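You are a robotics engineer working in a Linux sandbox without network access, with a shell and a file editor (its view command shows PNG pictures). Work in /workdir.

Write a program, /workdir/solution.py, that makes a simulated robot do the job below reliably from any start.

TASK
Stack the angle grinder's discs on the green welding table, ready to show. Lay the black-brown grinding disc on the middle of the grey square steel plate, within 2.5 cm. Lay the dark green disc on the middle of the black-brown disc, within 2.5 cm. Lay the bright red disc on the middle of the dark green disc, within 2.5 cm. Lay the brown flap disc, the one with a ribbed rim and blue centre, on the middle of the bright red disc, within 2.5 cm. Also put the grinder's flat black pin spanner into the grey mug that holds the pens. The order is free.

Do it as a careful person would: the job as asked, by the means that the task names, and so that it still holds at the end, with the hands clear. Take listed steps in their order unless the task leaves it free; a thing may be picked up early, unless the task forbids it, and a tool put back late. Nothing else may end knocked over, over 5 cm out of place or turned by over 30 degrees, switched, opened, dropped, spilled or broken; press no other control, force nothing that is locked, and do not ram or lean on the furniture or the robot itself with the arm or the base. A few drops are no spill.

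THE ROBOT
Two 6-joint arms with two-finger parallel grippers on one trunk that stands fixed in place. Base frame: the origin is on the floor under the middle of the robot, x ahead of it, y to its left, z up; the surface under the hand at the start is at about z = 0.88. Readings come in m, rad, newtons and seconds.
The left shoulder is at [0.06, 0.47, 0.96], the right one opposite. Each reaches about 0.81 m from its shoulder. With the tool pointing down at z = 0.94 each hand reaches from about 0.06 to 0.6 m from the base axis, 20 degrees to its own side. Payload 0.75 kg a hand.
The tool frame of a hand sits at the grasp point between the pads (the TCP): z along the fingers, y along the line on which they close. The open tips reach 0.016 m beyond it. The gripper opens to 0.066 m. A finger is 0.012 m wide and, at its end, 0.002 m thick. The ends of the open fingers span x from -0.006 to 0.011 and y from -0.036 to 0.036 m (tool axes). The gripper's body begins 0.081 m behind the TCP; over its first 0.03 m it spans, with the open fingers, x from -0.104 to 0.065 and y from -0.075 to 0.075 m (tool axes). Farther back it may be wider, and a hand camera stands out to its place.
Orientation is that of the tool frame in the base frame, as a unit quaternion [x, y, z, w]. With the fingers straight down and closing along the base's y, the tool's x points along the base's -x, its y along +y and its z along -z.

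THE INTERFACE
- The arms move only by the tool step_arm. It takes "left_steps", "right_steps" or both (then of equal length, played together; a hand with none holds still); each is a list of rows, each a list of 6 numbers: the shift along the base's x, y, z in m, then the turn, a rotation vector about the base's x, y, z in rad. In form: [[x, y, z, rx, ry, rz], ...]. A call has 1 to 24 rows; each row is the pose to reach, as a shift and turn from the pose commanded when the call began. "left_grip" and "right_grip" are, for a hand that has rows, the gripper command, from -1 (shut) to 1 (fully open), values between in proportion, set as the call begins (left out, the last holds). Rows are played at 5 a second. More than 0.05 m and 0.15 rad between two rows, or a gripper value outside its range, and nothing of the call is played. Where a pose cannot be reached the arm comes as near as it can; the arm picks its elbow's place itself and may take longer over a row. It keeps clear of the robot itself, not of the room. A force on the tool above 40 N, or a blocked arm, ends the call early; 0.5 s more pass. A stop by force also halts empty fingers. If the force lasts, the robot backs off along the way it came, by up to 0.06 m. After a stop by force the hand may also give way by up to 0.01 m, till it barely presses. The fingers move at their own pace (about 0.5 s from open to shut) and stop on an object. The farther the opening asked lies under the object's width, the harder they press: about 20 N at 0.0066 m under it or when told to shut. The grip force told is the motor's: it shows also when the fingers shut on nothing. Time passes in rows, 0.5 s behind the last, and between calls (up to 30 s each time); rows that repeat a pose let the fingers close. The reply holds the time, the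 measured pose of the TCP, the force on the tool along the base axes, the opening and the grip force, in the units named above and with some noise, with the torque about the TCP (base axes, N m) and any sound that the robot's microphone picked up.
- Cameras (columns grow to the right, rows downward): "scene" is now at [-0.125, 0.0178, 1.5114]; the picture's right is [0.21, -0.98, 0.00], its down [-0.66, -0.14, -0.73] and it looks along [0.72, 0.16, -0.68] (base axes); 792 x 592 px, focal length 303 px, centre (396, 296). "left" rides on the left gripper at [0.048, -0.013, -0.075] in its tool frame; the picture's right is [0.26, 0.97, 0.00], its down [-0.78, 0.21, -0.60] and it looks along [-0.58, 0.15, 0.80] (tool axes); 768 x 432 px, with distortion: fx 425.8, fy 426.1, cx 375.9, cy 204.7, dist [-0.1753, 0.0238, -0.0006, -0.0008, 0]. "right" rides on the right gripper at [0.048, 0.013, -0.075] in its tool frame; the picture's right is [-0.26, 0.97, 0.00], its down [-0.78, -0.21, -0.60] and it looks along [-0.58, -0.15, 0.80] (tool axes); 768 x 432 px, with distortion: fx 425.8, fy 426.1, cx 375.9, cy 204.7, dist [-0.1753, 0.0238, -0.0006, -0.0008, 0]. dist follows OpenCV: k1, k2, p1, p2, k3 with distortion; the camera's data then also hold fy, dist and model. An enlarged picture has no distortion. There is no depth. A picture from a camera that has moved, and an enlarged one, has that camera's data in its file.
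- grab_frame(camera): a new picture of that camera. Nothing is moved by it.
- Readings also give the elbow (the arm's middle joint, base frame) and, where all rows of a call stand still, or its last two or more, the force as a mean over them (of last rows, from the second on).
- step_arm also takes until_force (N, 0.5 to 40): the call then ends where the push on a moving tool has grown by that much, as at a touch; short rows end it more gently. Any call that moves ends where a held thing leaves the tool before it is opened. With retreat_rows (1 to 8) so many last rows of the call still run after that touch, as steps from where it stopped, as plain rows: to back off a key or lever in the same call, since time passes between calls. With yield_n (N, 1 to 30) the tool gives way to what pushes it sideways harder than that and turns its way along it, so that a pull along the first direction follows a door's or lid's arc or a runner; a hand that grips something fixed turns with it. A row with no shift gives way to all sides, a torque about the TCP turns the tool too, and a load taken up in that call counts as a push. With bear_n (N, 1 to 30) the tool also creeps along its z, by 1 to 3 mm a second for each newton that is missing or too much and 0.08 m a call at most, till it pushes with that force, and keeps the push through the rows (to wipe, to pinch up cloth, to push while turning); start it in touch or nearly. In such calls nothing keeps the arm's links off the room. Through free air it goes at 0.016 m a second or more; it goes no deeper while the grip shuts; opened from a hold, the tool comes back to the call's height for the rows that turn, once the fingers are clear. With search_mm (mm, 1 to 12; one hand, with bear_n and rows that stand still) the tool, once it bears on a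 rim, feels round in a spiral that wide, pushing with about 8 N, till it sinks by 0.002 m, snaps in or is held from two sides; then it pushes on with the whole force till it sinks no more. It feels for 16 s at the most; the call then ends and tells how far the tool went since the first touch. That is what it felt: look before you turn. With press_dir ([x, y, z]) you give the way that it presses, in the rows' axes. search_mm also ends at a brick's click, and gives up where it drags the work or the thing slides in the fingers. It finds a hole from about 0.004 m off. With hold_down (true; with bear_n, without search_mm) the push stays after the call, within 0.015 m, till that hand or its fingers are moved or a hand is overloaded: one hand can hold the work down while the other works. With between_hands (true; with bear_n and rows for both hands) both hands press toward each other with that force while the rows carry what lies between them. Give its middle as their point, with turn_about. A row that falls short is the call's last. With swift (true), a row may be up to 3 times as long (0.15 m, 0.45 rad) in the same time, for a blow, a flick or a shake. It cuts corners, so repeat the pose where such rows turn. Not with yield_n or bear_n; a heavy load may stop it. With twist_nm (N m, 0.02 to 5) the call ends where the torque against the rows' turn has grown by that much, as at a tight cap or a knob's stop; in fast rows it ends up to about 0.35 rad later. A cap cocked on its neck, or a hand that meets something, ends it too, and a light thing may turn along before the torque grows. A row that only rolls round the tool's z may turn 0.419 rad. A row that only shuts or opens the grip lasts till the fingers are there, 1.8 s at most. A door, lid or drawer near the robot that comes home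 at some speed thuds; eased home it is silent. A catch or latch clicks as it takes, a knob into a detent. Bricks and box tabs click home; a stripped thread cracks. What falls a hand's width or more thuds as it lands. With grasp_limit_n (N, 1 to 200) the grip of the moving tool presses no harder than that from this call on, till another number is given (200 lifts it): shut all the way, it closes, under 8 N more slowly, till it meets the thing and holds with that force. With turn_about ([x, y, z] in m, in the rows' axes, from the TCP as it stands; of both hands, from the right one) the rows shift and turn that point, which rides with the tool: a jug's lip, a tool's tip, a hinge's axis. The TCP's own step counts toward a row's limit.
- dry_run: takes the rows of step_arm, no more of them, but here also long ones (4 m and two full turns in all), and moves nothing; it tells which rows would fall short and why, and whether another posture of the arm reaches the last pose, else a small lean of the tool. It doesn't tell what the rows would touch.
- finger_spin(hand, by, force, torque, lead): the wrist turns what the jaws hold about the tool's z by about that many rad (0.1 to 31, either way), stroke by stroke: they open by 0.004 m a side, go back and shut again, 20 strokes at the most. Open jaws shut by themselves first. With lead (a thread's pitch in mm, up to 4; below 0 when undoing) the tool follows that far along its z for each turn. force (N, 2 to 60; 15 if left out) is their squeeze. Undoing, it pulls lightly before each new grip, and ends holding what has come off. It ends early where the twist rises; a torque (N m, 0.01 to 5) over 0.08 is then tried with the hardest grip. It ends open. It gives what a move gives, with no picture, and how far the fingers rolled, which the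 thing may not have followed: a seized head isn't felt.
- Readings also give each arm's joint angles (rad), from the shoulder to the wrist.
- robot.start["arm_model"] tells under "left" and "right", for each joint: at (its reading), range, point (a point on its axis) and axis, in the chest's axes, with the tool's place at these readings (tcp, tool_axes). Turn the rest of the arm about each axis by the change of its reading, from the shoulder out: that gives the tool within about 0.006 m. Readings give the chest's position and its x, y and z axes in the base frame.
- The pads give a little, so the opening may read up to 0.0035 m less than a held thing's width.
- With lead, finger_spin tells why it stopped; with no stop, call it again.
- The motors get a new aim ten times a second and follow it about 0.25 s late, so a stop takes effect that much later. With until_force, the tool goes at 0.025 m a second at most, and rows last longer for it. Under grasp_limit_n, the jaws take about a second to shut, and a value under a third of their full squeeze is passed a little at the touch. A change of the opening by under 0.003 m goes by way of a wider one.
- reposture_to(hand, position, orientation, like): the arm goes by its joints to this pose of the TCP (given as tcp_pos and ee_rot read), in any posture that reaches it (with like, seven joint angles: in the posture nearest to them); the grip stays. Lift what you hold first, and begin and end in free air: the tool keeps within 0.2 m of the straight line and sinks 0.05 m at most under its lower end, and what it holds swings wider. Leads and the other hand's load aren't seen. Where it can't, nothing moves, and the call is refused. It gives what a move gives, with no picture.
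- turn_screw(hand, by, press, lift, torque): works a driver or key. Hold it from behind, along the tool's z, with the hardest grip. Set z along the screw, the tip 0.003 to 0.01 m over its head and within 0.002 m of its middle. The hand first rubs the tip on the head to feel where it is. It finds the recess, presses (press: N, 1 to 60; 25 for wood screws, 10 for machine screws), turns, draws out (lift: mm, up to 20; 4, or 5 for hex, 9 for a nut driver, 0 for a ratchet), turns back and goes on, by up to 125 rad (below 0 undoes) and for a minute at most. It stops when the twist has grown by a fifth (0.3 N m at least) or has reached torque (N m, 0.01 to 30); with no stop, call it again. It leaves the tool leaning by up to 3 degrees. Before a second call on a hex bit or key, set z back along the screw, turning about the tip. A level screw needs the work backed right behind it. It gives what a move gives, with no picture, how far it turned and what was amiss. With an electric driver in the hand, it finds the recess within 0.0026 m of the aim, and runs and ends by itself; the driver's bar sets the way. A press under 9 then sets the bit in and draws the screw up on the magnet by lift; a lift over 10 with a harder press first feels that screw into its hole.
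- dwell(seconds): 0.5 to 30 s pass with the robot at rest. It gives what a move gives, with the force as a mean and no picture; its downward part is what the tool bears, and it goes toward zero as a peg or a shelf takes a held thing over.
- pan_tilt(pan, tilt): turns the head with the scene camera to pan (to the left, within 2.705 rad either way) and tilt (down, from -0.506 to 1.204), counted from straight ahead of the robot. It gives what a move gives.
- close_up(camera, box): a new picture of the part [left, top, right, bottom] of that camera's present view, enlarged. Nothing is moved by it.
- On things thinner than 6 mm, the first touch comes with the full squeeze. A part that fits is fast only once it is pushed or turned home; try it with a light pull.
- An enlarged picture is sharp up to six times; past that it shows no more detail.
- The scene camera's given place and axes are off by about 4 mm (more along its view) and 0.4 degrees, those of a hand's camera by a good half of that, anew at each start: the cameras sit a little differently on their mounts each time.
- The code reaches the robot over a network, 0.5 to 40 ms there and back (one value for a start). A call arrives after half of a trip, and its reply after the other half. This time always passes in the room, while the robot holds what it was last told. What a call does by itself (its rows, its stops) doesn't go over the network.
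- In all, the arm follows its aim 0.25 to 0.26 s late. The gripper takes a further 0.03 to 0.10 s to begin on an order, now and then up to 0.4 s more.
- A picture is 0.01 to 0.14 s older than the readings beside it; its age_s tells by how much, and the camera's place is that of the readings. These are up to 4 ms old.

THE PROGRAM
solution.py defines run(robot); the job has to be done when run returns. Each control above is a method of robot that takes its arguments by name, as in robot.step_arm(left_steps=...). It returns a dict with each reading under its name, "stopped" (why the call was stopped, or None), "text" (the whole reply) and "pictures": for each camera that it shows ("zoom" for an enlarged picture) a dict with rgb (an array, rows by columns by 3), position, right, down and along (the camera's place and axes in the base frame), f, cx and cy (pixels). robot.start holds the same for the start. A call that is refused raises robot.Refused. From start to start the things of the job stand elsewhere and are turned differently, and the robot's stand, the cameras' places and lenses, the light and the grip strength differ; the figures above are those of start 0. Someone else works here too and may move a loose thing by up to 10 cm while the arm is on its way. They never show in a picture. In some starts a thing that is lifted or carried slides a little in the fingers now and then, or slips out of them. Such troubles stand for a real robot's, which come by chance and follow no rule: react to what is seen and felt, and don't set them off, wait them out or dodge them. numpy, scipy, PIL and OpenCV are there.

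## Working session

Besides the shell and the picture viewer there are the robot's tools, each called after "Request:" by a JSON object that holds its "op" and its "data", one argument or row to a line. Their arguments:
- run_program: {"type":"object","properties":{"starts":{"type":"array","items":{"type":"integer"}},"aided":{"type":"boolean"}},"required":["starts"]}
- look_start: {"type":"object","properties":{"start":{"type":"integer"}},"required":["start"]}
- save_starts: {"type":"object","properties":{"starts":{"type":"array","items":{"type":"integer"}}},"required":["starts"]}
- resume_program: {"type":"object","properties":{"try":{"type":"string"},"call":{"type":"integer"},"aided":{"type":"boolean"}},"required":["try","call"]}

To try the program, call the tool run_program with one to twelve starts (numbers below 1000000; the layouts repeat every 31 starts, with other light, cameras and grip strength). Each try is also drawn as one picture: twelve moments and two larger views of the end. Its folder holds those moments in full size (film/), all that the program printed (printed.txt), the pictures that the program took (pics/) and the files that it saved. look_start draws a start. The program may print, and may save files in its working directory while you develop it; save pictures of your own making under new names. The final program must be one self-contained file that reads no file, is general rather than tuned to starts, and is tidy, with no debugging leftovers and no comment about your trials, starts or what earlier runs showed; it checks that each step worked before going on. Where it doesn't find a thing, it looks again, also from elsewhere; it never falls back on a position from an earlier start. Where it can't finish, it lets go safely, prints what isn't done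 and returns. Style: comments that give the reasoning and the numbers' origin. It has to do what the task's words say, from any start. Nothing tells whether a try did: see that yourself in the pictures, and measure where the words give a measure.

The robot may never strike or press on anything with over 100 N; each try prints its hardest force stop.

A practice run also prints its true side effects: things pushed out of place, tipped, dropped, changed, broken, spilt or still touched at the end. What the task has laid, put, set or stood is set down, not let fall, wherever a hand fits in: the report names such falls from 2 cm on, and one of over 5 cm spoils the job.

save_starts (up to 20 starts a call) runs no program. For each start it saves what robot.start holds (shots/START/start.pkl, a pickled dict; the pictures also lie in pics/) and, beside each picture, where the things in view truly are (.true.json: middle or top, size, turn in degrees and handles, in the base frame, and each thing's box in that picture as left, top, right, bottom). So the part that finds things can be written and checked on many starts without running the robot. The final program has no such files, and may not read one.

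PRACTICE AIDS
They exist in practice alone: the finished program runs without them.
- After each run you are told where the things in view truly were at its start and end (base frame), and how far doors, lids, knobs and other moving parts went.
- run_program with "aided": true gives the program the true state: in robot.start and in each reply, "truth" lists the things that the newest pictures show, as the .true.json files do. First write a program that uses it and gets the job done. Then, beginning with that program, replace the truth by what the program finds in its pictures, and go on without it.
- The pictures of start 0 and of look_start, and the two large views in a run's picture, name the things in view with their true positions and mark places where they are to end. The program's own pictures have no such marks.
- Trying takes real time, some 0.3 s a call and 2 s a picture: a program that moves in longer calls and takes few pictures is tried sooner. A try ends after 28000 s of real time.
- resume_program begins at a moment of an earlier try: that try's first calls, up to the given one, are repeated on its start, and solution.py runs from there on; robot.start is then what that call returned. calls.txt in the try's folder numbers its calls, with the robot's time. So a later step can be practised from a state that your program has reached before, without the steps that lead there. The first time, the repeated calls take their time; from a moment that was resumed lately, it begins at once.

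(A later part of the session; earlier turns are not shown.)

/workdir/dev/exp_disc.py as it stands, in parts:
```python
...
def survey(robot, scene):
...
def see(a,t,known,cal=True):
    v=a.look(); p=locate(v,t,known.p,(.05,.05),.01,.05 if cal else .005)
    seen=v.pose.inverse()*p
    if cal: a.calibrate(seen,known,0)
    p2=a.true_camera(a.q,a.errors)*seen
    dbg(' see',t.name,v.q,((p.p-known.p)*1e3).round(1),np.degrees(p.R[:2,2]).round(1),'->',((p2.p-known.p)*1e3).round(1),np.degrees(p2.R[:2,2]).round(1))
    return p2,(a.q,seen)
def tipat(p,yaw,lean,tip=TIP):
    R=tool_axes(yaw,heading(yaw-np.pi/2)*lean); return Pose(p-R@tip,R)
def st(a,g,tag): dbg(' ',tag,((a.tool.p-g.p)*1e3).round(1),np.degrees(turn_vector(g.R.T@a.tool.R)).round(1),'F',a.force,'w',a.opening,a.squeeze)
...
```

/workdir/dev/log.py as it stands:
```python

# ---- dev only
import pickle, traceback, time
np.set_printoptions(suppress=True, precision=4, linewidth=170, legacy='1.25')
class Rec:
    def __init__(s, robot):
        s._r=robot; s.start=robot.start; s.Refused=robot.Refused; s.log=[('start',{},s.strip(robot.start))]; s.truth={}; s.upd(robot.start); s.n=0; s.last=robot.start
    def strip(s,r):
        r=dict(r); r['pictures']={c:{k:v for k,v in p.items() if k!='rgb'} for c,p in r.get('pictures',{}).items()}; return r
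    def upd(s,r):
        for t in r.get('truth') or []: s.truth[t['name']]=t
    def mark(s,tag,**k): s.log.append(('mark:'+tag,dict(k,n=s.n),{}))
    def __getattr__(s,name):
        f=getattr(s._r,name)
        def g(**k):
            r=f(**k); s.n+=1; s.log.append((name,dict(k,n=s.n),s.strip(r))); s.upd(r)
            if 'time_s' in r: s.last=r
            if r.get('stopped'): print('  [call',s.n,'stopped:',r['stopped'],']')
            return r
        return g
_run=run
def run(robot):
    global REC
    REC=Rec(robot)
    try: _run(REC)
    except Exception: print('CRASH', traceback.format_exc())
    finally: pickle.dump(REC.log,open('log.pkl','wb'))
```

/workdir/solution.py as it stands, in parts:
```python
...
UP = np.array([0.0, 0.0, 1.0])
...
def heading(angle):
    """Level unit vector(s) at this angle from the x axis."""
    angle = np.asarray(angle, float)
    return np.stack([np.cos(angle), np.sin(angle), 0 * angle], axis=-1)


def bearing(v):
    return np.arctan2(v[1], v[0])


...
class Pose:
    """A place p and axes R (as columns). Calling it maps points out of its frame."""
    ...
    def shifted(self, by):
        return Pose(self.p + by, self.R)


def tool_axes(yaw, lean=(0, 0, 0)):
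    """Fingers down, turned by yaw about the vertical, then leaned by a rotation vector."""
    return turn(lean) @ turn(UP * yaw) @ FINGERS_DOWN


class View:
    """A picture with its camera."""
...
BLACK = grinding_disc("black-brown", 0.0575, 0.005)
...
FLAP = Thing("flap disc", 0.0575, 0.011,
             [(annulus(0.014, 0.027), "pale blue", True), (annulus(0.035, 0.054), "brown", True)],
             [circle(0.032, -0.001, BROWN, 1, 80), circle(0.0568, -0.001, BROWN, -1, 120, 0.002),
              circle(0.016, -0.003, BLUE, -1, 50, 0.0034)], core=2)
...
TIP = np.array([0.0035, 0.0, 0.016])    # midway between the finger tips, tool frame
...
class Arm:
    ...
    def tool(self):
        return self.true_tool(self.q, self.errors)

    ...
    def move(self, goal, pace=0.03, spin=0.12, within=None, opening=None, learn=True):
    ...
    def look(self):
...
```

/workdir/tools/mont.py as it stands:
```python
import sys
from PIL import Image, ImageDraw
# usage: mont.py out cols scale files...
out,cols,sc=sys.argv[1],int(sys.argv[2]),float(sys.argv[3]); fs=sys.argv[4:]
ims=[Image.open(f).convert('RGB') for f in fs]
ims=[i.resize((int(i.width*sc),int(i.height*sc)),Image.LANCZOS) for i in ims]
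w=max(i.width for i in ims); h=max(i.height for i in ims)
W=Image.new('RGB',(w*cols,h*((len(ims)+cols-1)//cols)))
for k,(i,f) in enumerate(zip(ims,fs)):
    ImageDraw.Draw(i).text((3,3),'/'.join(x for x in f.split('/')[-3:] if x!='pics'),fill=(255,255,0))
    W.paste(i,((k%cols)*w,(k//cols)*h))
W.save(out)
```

View /tmp/m.png

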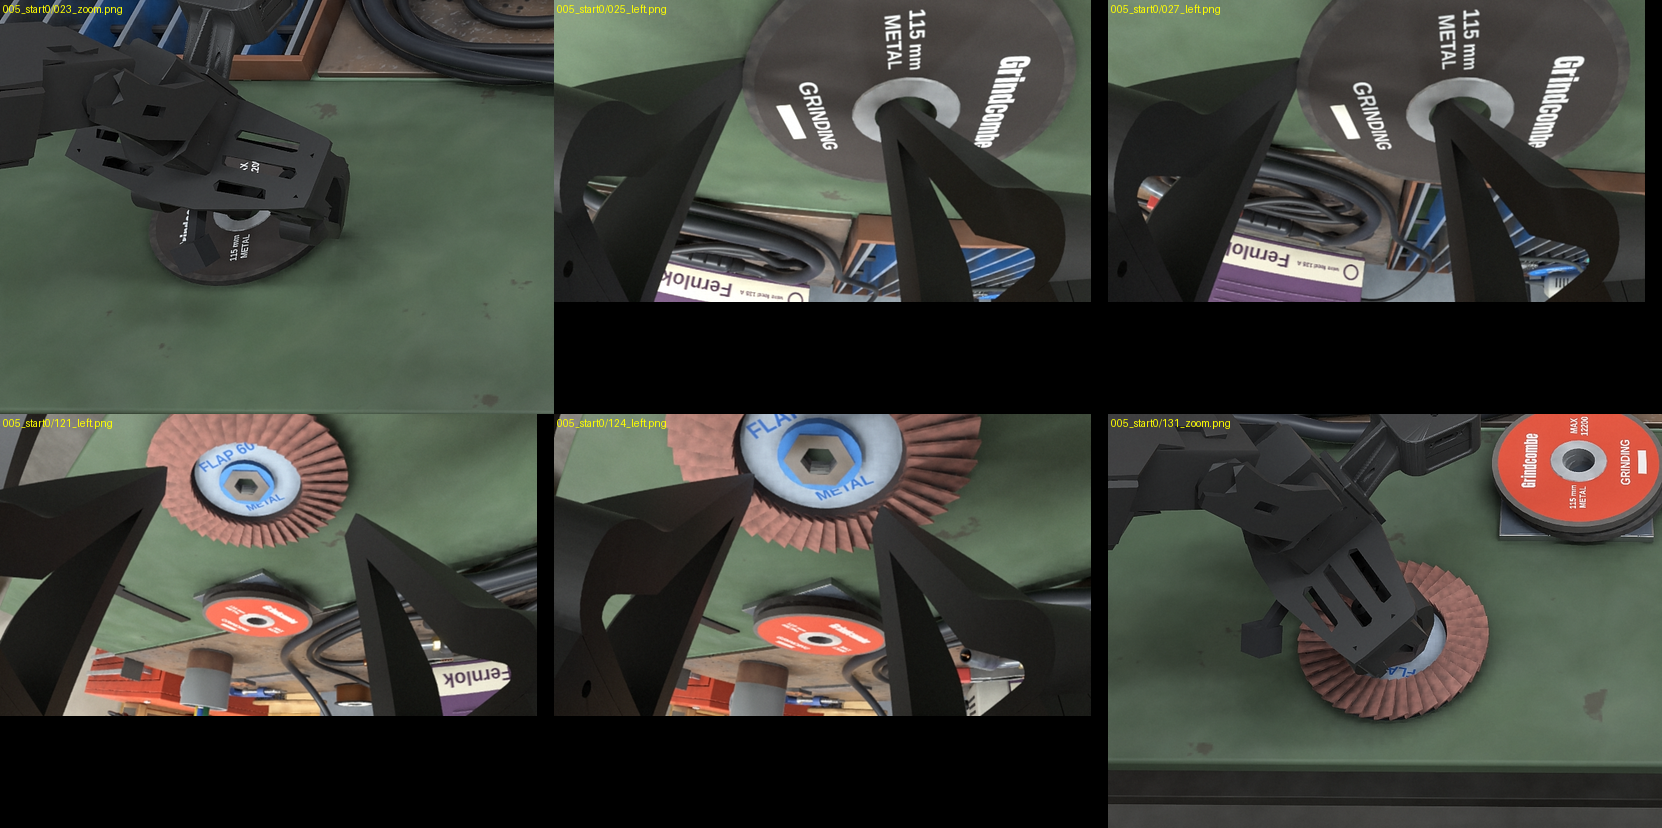

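```bash
cd /workdir; sed -n '1,/^def run/p' dev/exp_disc.py | head -n -1 > dev/common.py; cat > dev/exp_flap.py <<'E'
def run(robot):
    arms={s:Arm(robot,s) for s in ('left','right')}
    park={s:Pose([.28,y,1.12],tool_axes(0)) for s,y in (('left',.53),('right',-.53))}
    for s,a in arms.items(): a.move(park[s],.04)
    robot.pan_tilt(pan=0,tilt=0.85)
    scene=View(robot.grab_frame(camera='scene')['pictures']['scene'])
    F=survey(robot,scene); a=arms['left']
    for t,dy,ln in ((BLACK,0,.3),(BLACK,1.5,0),(FLAP,1,.1),(FLAP,0,0)):
        y=bearing(F[t].p-a.shoulder)+dy
        a.move(tipat(F[t].p,y,ln,[-.022,0,.085])); p,_=see(a,t,F[t])
    def at(dx,dy,lean=0): return tipat(p.p+heading(y)*dx+heading(y+np.pi/2)*dy,y,lean,(TIP if lean==0 else np.array([.0087,0,.016]))+[0,.033,0])
    a.move(at(0,0).shifted(UP*.012),.02,within=.001); p,_=see(a,FLAP,F[FLAP],False)
    for dx,dy,lean in [(0,0,0),(0,.002,0),(0,-.003,0),(0,-.011,0),(0,.02,0),(0,.027,0),(0,.036,0),(0,0,.45),(-.003,0,.45),(-.005,0,.45),(-.007,0,.45),(-.009,0,.45)]:
        if dy>.015: dx,dy=dy,-.004
        g=at(dx,dy,lean); a.move(g.shifted(UP*.004),.005,within=.0007)
        a.move(g.shifted(-UP*.003),.002,learn=False); st(a,g,f'probe {dx} {dy} {lean}')
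        while a.tool.p[2]-g.p[2]<-.0015 and a.force[2]<10 and a.tool.p[2]-g.p[2]>-.012:
            z=a.tool.p[2]-g.p[2]; a.move(g.shifted(UP*(z-.003)),.002,learn=False); st(a,g,'   deeper')
            if a.tool.p[2]-g.p[2]>z-.001: break
        if dx==0 and dy==0: a.look()
        a.move(g.shifted(UP*.008),.005)
    a.move(a.tool.shifted(UP*.08)); see(a,FLAP,F[FLAP],False)
E
cat src/*.py dev/common.py dev/exp_flap.py dev/log.py > solution.py
```

```text
(no output)
```

Request:
{"op": "run_program", "data": {
  "starts": [0],
  "aided": true
}}

```text
start 0: the program ran to its end; ended at 90 s after 76 calls; force stops 0; side effects: none; picture: runs/006_start0/film.png
truly, at the start (base frame, m): worn grinding disc middle [0.375, 0.391, 0.882], turned 13.0 degrees; square steel plate middle [0.444, -0.003, 0.883], turned -90.0 degrees; green grinding disc middle [0.32, -0.05, 0.882], turned -90.0 degrees; red grinding disc middle [0.369, -0.281, 0.883], turned -18.0 degrees; flap disc middle [0.311, 0.108, 0.885], turned 80.0 degrees; pin spanner middle [0.381, -0.13, 0.881], turned -90.0 degrees; pen mug middle [0.565, -0.243, 0.931], turned -90.0 degrees; blue paint pen middle [0.544, -0.205, 0.955], turned -85.0 degrees; green paint pen middle [0.557, -0.209, 0.95], turned -85.0 degrees; yellow paint pen middle [0.569, -0.243, 0.95], turned -85.0 degrees; gun hose middle [0.631, 0.084, 0.928]; earth lead middle [0.607, 0.123, 0.892]
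truly, at the end (base frame, m): worn grinding disc middle [0.375, 0.391, 0.882], turned 13.0 degrees; square steel plate middle [0.444, -0.003, 0.883], turned -90.0 degrees; green grinding disc middle [0.32, -0.05, 0.882], turned -90.0 degrees; red grinding disc middle [0.369, -0.281, 0.883], turned -18.0 degrees; flap disc middle [0.311, 0.108, 0.885], turned 80.0 degrees; pin spanner middle [0.381, -0.13, 0.881], turned -90.0 degrees; pen mug middle [0.565, -0.243, 0.931], turned -90.0 degrees; earth lead middle [0.607, 0.123, 0.892]; gun hose middle [0.631, 0.084, 0.928]; gun trigger middle [0.637, 0.173, 0.898], slid to -0.0 (shut 0.0, open 0.005); welding gun middle [0.639, 0.165, 0.898], turned -114.0 degrees; blue paint pen middle [0.544, -0.205, 0.955], turned -85.0 degrees; welder cord middle [0.622, 0.302, 0.905]; green paint pen middle [0.557, -0.209, 0.95], turned -85.0 degrees; earth clamp lever middle [0.686, 0.074, 0.896], turned to -0.0 degrees (shut 0.0, open 22.0); earth clamp middle [0.706, 0.07, 0.895], turned -111.0 degrees
truly, parts that move: gun trigger slides from 0 (shut) to 5 (open) mm: -0 at the start, -0 to -0 on the way, -0 at the end; earth clamp lever turns from 0 (shut) to 22 (open) degrees: -0 at the start, -0 to -0 on the way, -0 at the end
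```

```bash
cd /workdir; R=$(ls -d runs/* | tail -1); cut -c1-200 $R/dbg.txt; python3 tools/mont.py /tmp/m.png 2 0.9 $(ls $R/pics/*left.png | tail -4)
```

```text
[6] {'steel': ([0.447, -0.009], (1.0, 0.75, 96)), 'dark ': ([0.323, -0.057], (0.81, 1.0, 199)), 'red d': ([0.371, -0.288], (0.78, 1.0, 200)), 'pin s': ([0.383, -0.137], (0.99, 1.0, 96)), 'black': ([0.
[8]  see black-brown disc (0.78, 0.99, 164) [-6.4  6.9  0.6] [1.6 1.7] -> [-0.   0.4  0. ] [0.  0.1]
[10]  see black-brown disc (0.8, 1.0, 168) [-1.4  0.4 -1.4] [-0.9  0.3] -> [-1.2  0.4 -0.2] [-0.4  0.1]
[12]  see flap disc (0.88, 0.83, 174) [ 0.9 -0.9  0.5] [0.4 0.8] -> [ 0.1 -0.5  0.2] [0.3 0.6]
[14]  see flap disc (0.82, 0.91, 192) [ 1.2 -1.5 -0.6] [ 0.1 -0.3] -> [ 0.5 -1.1 -0.3] [ 0.1 -0.2]
[18]  see flap disc (0.64, 0.61, 109) [-0.5 -1.5 -0.1] [-0.  0.] -> [-0.5 -1.5 -0.1] [-0.  0.]
[20]   probe 0 0 0 [-0.4  0.2 -0.3] [ 0.   0.  -0.1] F [ 1.8 -5.3 15.5] w 0.0657 0.0
[27]   probe 0 0.002 0 [ 0.9 -1.  -0.1] [ 0.  -0.2 -0.2] F [ 2.4 -3.7 11.7] w 0.0657 0.0
[33]   probe 0 -0.003 0 [-0.5 -0.1 -0.5] [-0.  -0.1 -0.1] F [ 2.3 -3.4 12.3] w 0.0661 0.1
[39]   probe 0 -0.011 0 [ 0.  -0.8 -0.2] [ 0.  -0.3  0.2] F [-0.8 -2.5 13.1] w 0.0657 0.0
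[44]   probe 0.02 -0.004 0 [-0.2  0.1 -0.2] [-0.  -0.1 -0.1] F [-0.9  1.9  7.3] w 0.0661 0.1
[50]   probe 0.027 -0.004 0 [-0.1 -0.3 -0.3] [-0.2 -0.1 -0.2] F [ 5.2 -7.3 12.8] w 0.0657 0.0
[54]   probe 0.036 -0.004 0 [ 0.5 -0.5 -0.5] [-0.  0. -0.] F [ 2.7 -7.1 12.1] w 0.0661 0.2
[57]   probe 0 0 0.45 [-1.3 -0.5  0. ] [ 0.4 -0.6  0.2] F [ 0.3 -0.8  7.9] w 0.0661 0.0
[64]   probe -0.003 0 0.45 [ 0.2 -0.1 -0. ] [ 0.1 -0.6 -0. ] F [-0.6 -2.1 10.2] w 0.0661 0.0
[67]   probe -0.005 0 0.45 [-0.3 -0.5 -0.1] [ 0.2 -0.1 -0.1] F [ 1.1 -1.4  9.1] w 0.0661 0.0
[70]   probe -0.007 0 0.45 [ 0.5 -0.5 -0.2] [-0.1 -0.3  0.2] F [0.  0.2 7.7] w 0.0661 0.0
[73]   probe -0.009 0 0.45 [-0.2 -0.1 -0.3] [ 0.1 -0.4  0.4] F [ 0.7 -2.1  9.1] w 0.0661 0.1
[76]  see flap disc (0.34, 0.62, 53) [-1.4 -1.5  2.3] [0.2 0.1] -> [-1.4 -1.5  2.3] [0.2 0.1]
```

View /tmp/m.png

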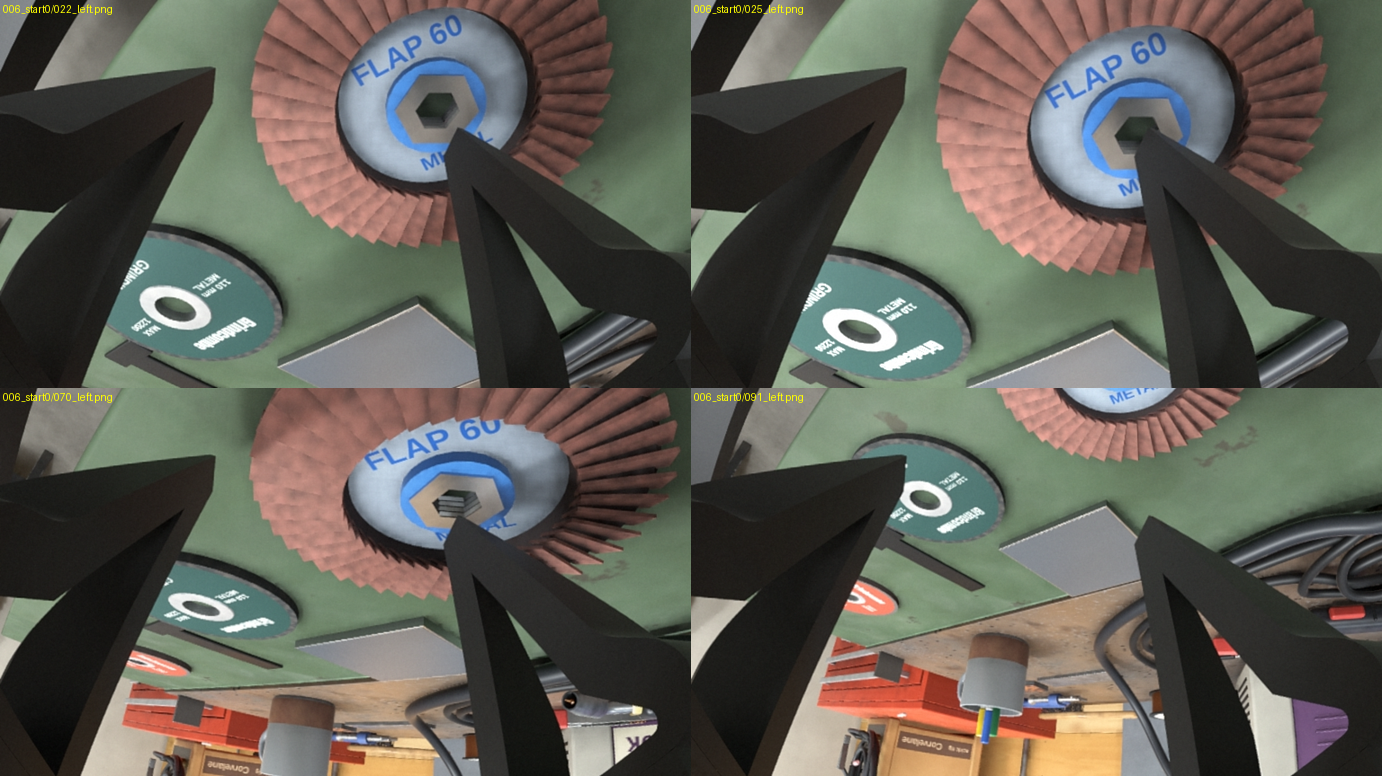

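```bash
cd /workdir && ls -la . src dev tools runs && cat src/10_base.py src/20_vision.py
```

```text
.:
total 64
drwxr-xr-x  9 agent agent  4096 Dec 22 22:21 .
drwxr-xr-x 22 root  root   4096 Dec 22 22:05 ..
drwxr-xr-x  2 agent agent  4096 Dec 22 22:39 dev
drwxr-xr-x  2 agent agent  4096 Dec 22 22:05 pics
drwxr-xr-x 10 agent agent  4096 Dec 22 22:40 runs
drwxr-xr-x 22 agent agent  4096 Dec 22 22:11 shots
-rw-r--r--  1 agent agent 28083 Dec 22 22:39 solution.py
drwxr-xr-x  2 agent agent  4096 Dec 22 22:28 src
drwxr-xr-x  3 agent agent  4096 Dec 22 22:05 start0
drwxr-xr-x  2 agent agent  4096 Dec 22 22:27 tools

dev:
total 28
drwxr-xr-x 2 agent agent 4096 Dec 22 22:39 .
drwxr-xr-x 9 agent agent 4096 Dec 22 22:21 ..
-rw-r--r-- 1 agent agent 1398 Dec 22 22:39 common.py
-rw-r--r-- 1 agent agent 1895 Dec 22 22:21 exp_cal.py
-rw-r--r-- 1 agent agent 3628 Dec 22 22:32 exp_disc.py
-rw-r--r-- 1 agent agent 1499 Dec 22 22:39 exp_flap.py
-rw-r--r-- 1 agent agent 1143 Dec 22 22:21 log.py

runs:
total 40
drwxr-xr-x 10 agent agent 4096 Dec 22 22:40 .
drwxr-xr-x  9 agent agent 4096 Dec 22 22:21 ..
drwxr-xr-x  4 agent agent 4096 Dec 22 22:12 002_start0
drwxr-xr-x  4 agent agent 4096 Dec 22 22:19 003_start0
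drwxr-xr-x  4 agent agent 4096 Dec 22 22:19 003_start2
drwxr-xr-x  4 agent agent 4096 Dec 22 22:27 004_start2
drwxr-xr-x  4 agent agent 4096 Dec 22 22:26 004_start4
drwxr-xr-x  4 agent agent 4096 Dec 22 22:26 004_start6
drwxr-xr-x  4 agent agent 4096 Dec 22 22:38 005_start0
drwxr-xr-x  4 agent agent 4096 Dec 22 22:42 006_start0

src:
total 36
drwxr-xr-x 2 agent agent  4096 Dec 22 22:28 .
drwxr-xr-x 9 agent agent  4096 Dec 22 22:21 ..
-rw-r--r-- 1 agent agent  3382 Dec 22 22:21 10_base.py
-rw-r--r-- 1 agent agent  9556 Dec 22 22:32 20_vision.py
-rw-r--r-- 1 agent agent 11105 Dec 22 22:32 30_arm.py

tools:
total 24
drwxr-xr-x 2 agent agent 4096 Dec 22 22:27 .
drwxr-xr-x 9 agent agent 4096 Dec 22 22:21 ..
-rw-r--r-- 1 agent agent 1818 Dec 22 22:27 droopfit.py
-rw-r--r-- 1 agent agent 1842 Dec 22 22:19 geo.py
-rw-r--r-- 1 agent agent  701 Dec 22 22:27 lib.py
-rw-r--r-- 1 agent agent  595 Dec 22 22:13 mont.py
import cv2
import numpy as np
from scipy.optimize import least_squares
from scipy.spatial.transform import Rotation

TABLE_Z = 0.88
UP = np.array([0.0, 0.0, 1.0])
FINGERS_DOWN = np.diag([-1.0, 1.0, -1.0])


# ---------------------------------------------------------------- geometry

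def unit(v):
    v = np.asarray(v, float)
    return v / np.linalg.norm(v, axis=-1, keepdims=True)


def turn(vector):
    return Rotation.from_rotvec(vector).as_matrix()


def turn_vector(matrix):
    return Rotation.from_matrix(matrix).as_rotvec()


def swing(a, b):
    """Rotation vector of the shortest turn from direction a to direction b."""
    axis = np.cross(a, b)
    size = np.linalg.norm(axis)
    return axis / max(size, 1e-12) * np.arctan2(size, np.dot(a, b))


def wrap(angle):
    return (angle + np.pi) % (2 * np.pi) - np.pi


def heading(angle):
    """Level unit vector(s) at this angle from the x axis."""
    angle = np.asarray(angle, float)
    return np.stack([np.cos(angle), np.sin(angle), 0 * angle], axis=-1)


def bearing(v):
    return np.arctan2(v[1], v[0])


def apart(a, b):
    """Distance seen from above."""
    return float(np.hypot(a[0] - b[0], a[1] - b[1]))


class Pose:
    """A place p and axes R (as columns). Calling it maps points out of its frame."""

    def __init__(self, p, R=None):
        self.p = np.array(p, float)
        self.R = np.eye(3) if R is None else np.array(R, float)

    def __call__(self, points):
        return np.asarray(points, float) @ self.R.T + self.p

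    def __mul__(self, other):
        return Pose(self(other.p), self.R @ other.R)

    def inverse(self):
        return Pose(-self.p @ self.R, self.R.T)

    def shifted(self, by):
        return Pose(self.p + by, self.R)


def tool_axes(yaw, lean=(0, 0, 0)):
    """Fingers down, turned by yaw about the vertical, then leaned by a rotation vector."""
    return turn(lean) @ turn(UP * yaw) @ FINGERS_DOWN


class View:
    """A picture with its camera."""

    def __init__(self, picture):
        self.rgb = np.asarray(picture["rgb"], np.float32)
        axes = np.column_stack([picture["right"], picture["down"], picture["along"]])
        self.pose = Pose(picture["position"], Rotation.from_matrix(axes).as_matrix())
        self.focal = np.array([picture["f"], picture.get("fy", picture["f"])], float)
        self.centre = np.array([picture["cx"], picture["cy"]], float)
        self.dist = np.array(picture.get("dist", np.zeros(5)), float)
        self.free = np.ones(self.rgb.shape[:2], np.float32)  # 0 where the robot hides the room

    def project(self, points):
        c = self.pose.inverse()(points)
        depth = np.maximum(c[..., 2], 1e-3)
        x, y = c[..., 0] / depth, c[..., 1] / depth
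        k1, k2, p1, p2, k3 = self.dist
        r2 = x * x + y * y
        gain = 1 + r2 * (k1 + r2 * (k2 + r2 * k3))
        bent = np.stack([x * gain + 2 * p1 * x * y + p2 * (r2 + 2 * x * x),
                         y * gain + 2 * p2 * x * y + p1 * (r2 + 2 * y * y)], axis=-1)
        return np.clip(bent * self.focal + self.centre, -1e4, 1e4)

    def sample(self, image, points):
        """An image's values at a two-dimensional array of points in space; 0 outside it."""
        return cv2.remap(image, self.project(points).astype(np.float32), None, cv2.INTER_LINEAR)

    def shows(self, points):
        return self.sample(self.free, points) > 0.99


# ---------------------------------------------------------------- seeing

TABLE_COLOUR = np.array([0.845, 1.0, 0.82], np.float32)   # the paint, with its green set to 1
PALE, TABLE, LIGHT, BLUE, BROWN = range(5)


def balanced(rgb):
    """Takes out a camera's exposure and colour cast, with the table's paint as the reference."""
    rgb = cv2.GaussianBlur(rgb, (0, 0), 0.8)
    few = rgb[::4, ::4].reshape(-1, 3)
    r, g, b = few.T
    paint = few[(2 * g > 1.1 * (r + b + 8)) & (abs(r - b) < 0.14 * g)]
    if len(paint) < 100:
        return rgb / 110
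    return rgb * TABLE_COLOUR / np.median(paint, axis=0)


def features(colour):
    r, g, b = np.moveaxis(colour, -1, 0)
    return [colour.min(axis=-1), 5 * np.maximum(g - np.maximum(r, b), 0), g,
            np.maximum(b - r, 0), 2 * np.maximum(r - g, -0.2)]


def circle(radius, z, feature, rise, count, depth=0.0):
    """Edge points, one a row: place, outward direction, feature, its sign outward, depth of the side."""
    out = heading(np.linspace(0, 2 * np.pi, count, endpoint=False))
    return np.c_[out * radius + UP * z, out, np.tile([feature, rise, depth], (count, 1))]


def polygon(corners, feature, rise, depth):
    """Edge points every 3 mm round anticlockwise corners."""
    corners = np.c_[corners, np.zeros(len(corners))]
    rows = []
    for a, b in zip(corners, np.roll(corners, -1, axis=0)):
        for p in np.linspace(a, b, int(np.linalg.norm(b - a) / 0.003 + 1.5))[1:-1]:
            rows.append(np.r_[p, np.cross(unit(b - a), UP), feature, rise, depth])
    return np.array(rows)


def fit_edges(view, edges, guess, slack, reaches):
    """Moves a thing's pose until its edges lie on those in the picture."""
    slack = np.asarray(slack, float)
    x = np.zeros(6)

    def pose_at(x):
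        return Pose(guess.p + x[:3] * slack[:3], turn(x[3:] * slack[3:]) @ guess.R)

    for reach in reaches:
        pose = pose_at(x)
        local, out = edges[:, :3].copy(), edges[:, 3:6]
        # Where a side faces the camera, the outline is that side's lower edge.
        local[:, 2] -= edges[:, 8] * (np.sum((pose.inverse()(view.pose.p) - local) * out, axis=1) > 0)
        at = view.project(pose(local))
        tangent = unit(view.project(pose(local + 1e-4 * np.cross(UP, out))) - at + 1e-12)
        normal = tangent[:, ::-1] * [1, -1]
        normal *= np.sign(np.sum((view.project(pose(local + 1e-4 * out)) - at) * normal, axis=1))[:, None]
        span = max(reach * view.focal[0] / np.linalg.norm(pose.p - view.pose.p), 2.5)
        steps = np.arange(-span - 1.5, span + 1.6, 0.25)
        lines = (at[:, None] + steps[:, None] * normal[:, None]).astype(np.float32)
        values = np.zeros(lines.shape[:2])
        for feature in set(edges[:, 6]):
            own = edges[:, 6] == feature
            values[own] = cv2.remap(view.features[int(feature)], lines[own], None, cv2.INTER_CUBIC)
        rise = (values[:, 12:] - values[:, :-12]) * edges[:, 7:8]
        best = rise.argmax(axis=1)
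        shown = cv2.remap(view.free, lines, None, cv2.INTER_NEAREST).min(axis=1) > 0
        found = shown & (rise.max(axis=1) > 0.08) & (best > 0) & (best < rise.shape[1] - 1)
        if found.sum() < 12:
            return guess, 0.0, 0
        target = lines[np.arange(len(lines)), best + 6][found]
        soft = max(span / 6, 0.7)

        def misses(x):
            return np.sum((view.project(pose_at(x)(local[found])) - target) * normal[found], axis=1)

        def costs(x):
            m = misses(x)
            return np.r_[np.sign(m) * np.sqrt(np.log1p((m / soft) ** 2)), x]

        x = least_squares(costs, x, method="lm", xtol=1e-4, ftol=1e-4).x
    fitting = np.sum(abs(misses(x)) < 1.5)
    view.dbg = (at, target, misses(x), edges[found])  # DEV
    return pose_at(x), fitting / shown.sum(), fitting


# Colours as ranges of log(red / green), log(blue / green) and brightness (the table's is 1).
COLOURS = {
    "table": ((-0.24, -0.09), (-0.30, -0.11), (0.5, 1.6)),
    "steel": ((-0.10, 0.15), (-0.10, 0.15), (1.05, 9.0)),
    "black-brown": ((-0.02, 0.14), (-0.05, 0.06), (0.45, 0.95)),
    "dark green": ((-0.90, -0.20), (-0.09, 0.08), (0.40, 1.2)),
    "red": ((0.55, 2.00), (-0.70, 0.00), (0.40, 1.6)),
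    "brown": ((0.25, 0.55), (-0.15, 0.02), (0.35, 1.3)),
    "pale blue": ((-1.50, -0.03), (0.06, 0.80), (0.85, 9.0)),
    "plate": ((-0.22, 0.00), (0.05, 0.28), (0.60, 2.2)),
    "black": ((-0.10, 0.12), (-0.10, 0.16), (0.05, 0.56)),
}


def likeness(colour, name):
    """From 0 to 1 for each pixel: how well it lies within a colour's ranges."""
    r, g, b = np.moveaxis(colour + 0.03, -1, 0)
    like = 1.0
    for value, (low, high), blur in zip((np.log(r / g), np.log(b / g), g - 0.03), COLOURS[name], (0.05, 0.05, 0.1)):
        like = like * np.clip(np.minimum(value - low, high - value) / blur + 0.5, 0, 1)
    return like.astype(np.float32)


def annulus(inner, outer):
    return lambda x, y: (np.hypot(x, y) >= inner) & (np.hypot(x, y) <= outer)


def square(half):
    return lambda x, y: np.maximum(abs(x), abs(y)) <= half


def tee(grown):
    return lambda x, y: (((abs(x) <= 0.059 + grown) & (abs(y) <= 0.011 + grown))
                         | ((abs(x + 0.05) <= 0.009 + grown) & (abs(y) <= 0.02 + grown)))


def between(inner, outer):
    return lambda x, y: outer(x, y) & ~inner(x, y)


class Thing:
    """A flat thing; its frame sits in the middle of its top face."""

    def __init__(self, name, radius, thickness, patches, edges, period=0.0, core=None):
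        self.name, self.radius, self.thickness = name, radius, thickness
        self.patches = patches      # (region, colour, whether the region has that colour or lacks it)
        self.edges = np.vstack(edges)
        self.core = self.edges if core is None else np.vstack(edges[:core])
        self.period = period        # the turn after which it looks the same; 0 for a round thing


def grinding_disc(colour, radius, thickness):
    return Thing(colour + " disc", radius, thickness,
                 [(annulus(0.0125, 0.0172), "steel", True), (annulus(0.021, 0.9 * radius), colour, True)],
                 [circle(0.011, 0, PALE, 1, 40), circle(0.0187, 0, PALE, -1, 60),
                  circle(radius, 0, TABLE, 1, 100, thickness)], core=2)


PLATE = Thing("steel plate", 0.071, 0.006,
              [(square(0.047), "plate", True), (between(square(0.055), square(0.063)), "plate", False)],
              [polygon(0.05 * np.array([[1, 1], [-1, 1], [-1, -1], [1, -1]]), BLUE, -1, 0)], np.pi / 2)
BLACK = grinding_disc("black-brown", 0.0575, 0.005)
GREEN = grinding_disc("dark green", 0.055, 0.005)
RED = grinding_disc("red", 0.0575, 0.006)
FLAP = Thing("flap disc", 0.0575, 0.011,
             [(annulus(0.014, 0.027), "pale blue", True), (annulus(0.035, 0.054), "brown", True)],
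             [circle(0.032, -0.001, BROWN, 1, 80), circle(0.0568, -0.001, BROWN, -1, 120, 0.002),
              circle(0.016, -0.003, BLUE, -1, 50, 0.0034)], core=2)
SPANNER = Thing("pin spanner", 0.062, 0.003,
                [(tee(-0.002), "black", True), (between(tee(0.004), tee(0.011)), "black", False)],
                [polygon([[0.059, -0.011], [0.059, 0.011], [-0.041, 0.011], [-0.041, 0.02], [-0.059, 0.02],
                          [-0.059, -0.02], [-0.041, -0.02], [-0.041, -0.011]], LIGHT, 1, 0.003)], 2 * np.pi)
STACK = [PLATE, BLACK, GREEN, RED, FLAP]
CELL = 0.002


def grid(half_x, half_y):
    x, y = (np.arange(-round(h / CELL), round(h / CELL) + 1) * CELL for h in (half_x, half_y))
    return np.stack(np.meshgrid(x, y, [0.0], indexing="ij"), axis=-1)[:, :, 0]


def match_colours(view, thing, middle, half):
    """The best place for a thing's colour patches in a level rectangle, and a score up to 1."""
    points = grid(half[0] + thing.radius, half[1] + thing.radius) + middle
    shown = view.shows(points).astype(np.float32)
    colour = view.sample(view.colour, points)
    likes = [shown * (likeness(colour, name) if has else 1 - likeness(colour, name))
             for _, name, has in thing.patches]
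    near = grid(thing.radius + 0.02, thing.radius + 0.02)
    best = (0.0, None)
    for yaw in np.arange(0, max(thing.period, 0.01), np.radians(6)):
        local, score = near @ turn(UP * yaw), 1.0
        for (region, _, _), like in zip(thing.patches, likes):
            kernel = region(local[..., 0], local[..., 1]).astype(np.float32)
            total, seen = (cv2.filter2D(image, -1, kernel / kernel.sum(), borderType=cv2.BORDER_CONSTANT)
                           for image in (like, shown))
            score = score * (total + 0.4 * (1 - seen)) * (seen > 0.3)
        if score.max() > best[0]:
            best = (score.max(), Pose(points[np.unravel_index(score.argmax(), score.shape)], turn(UP * yaw)))
    return best


def locate(view, thing, middle, half, rise=1e-4, tilt=1e-3):
    """A thing's pose near a place, or None. Its height and tilt may be off by about rise and tilt."""
    if not hasattr(view, "colour"):
        view.colour = balanced(view.rgb)
        view.features = features(view.colour)
    score, pose = match_colours(view, thing, middle, half)
    view.q = (round(score, 2),)  # DEV
    if score < 0.3:
        return None
    slack = [0.02, 0.02, rise, tilt, tilt, 0.2 if thing.period else 1e-3]
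    pose = fit_edges(view, thing.core, pose, slack[:3] + [1e-3, 1e-3, slack[5]], [0.007, 0.004])[0]
    pose, share, count = fit_edges(view, thing.edges, pose, slack, [0.004, 0.002, 0.001])
    view.q = (round(score, 2), round(share, 2), count)  # DEV
    return pose if share > 0.35 and count > 30 else None
```

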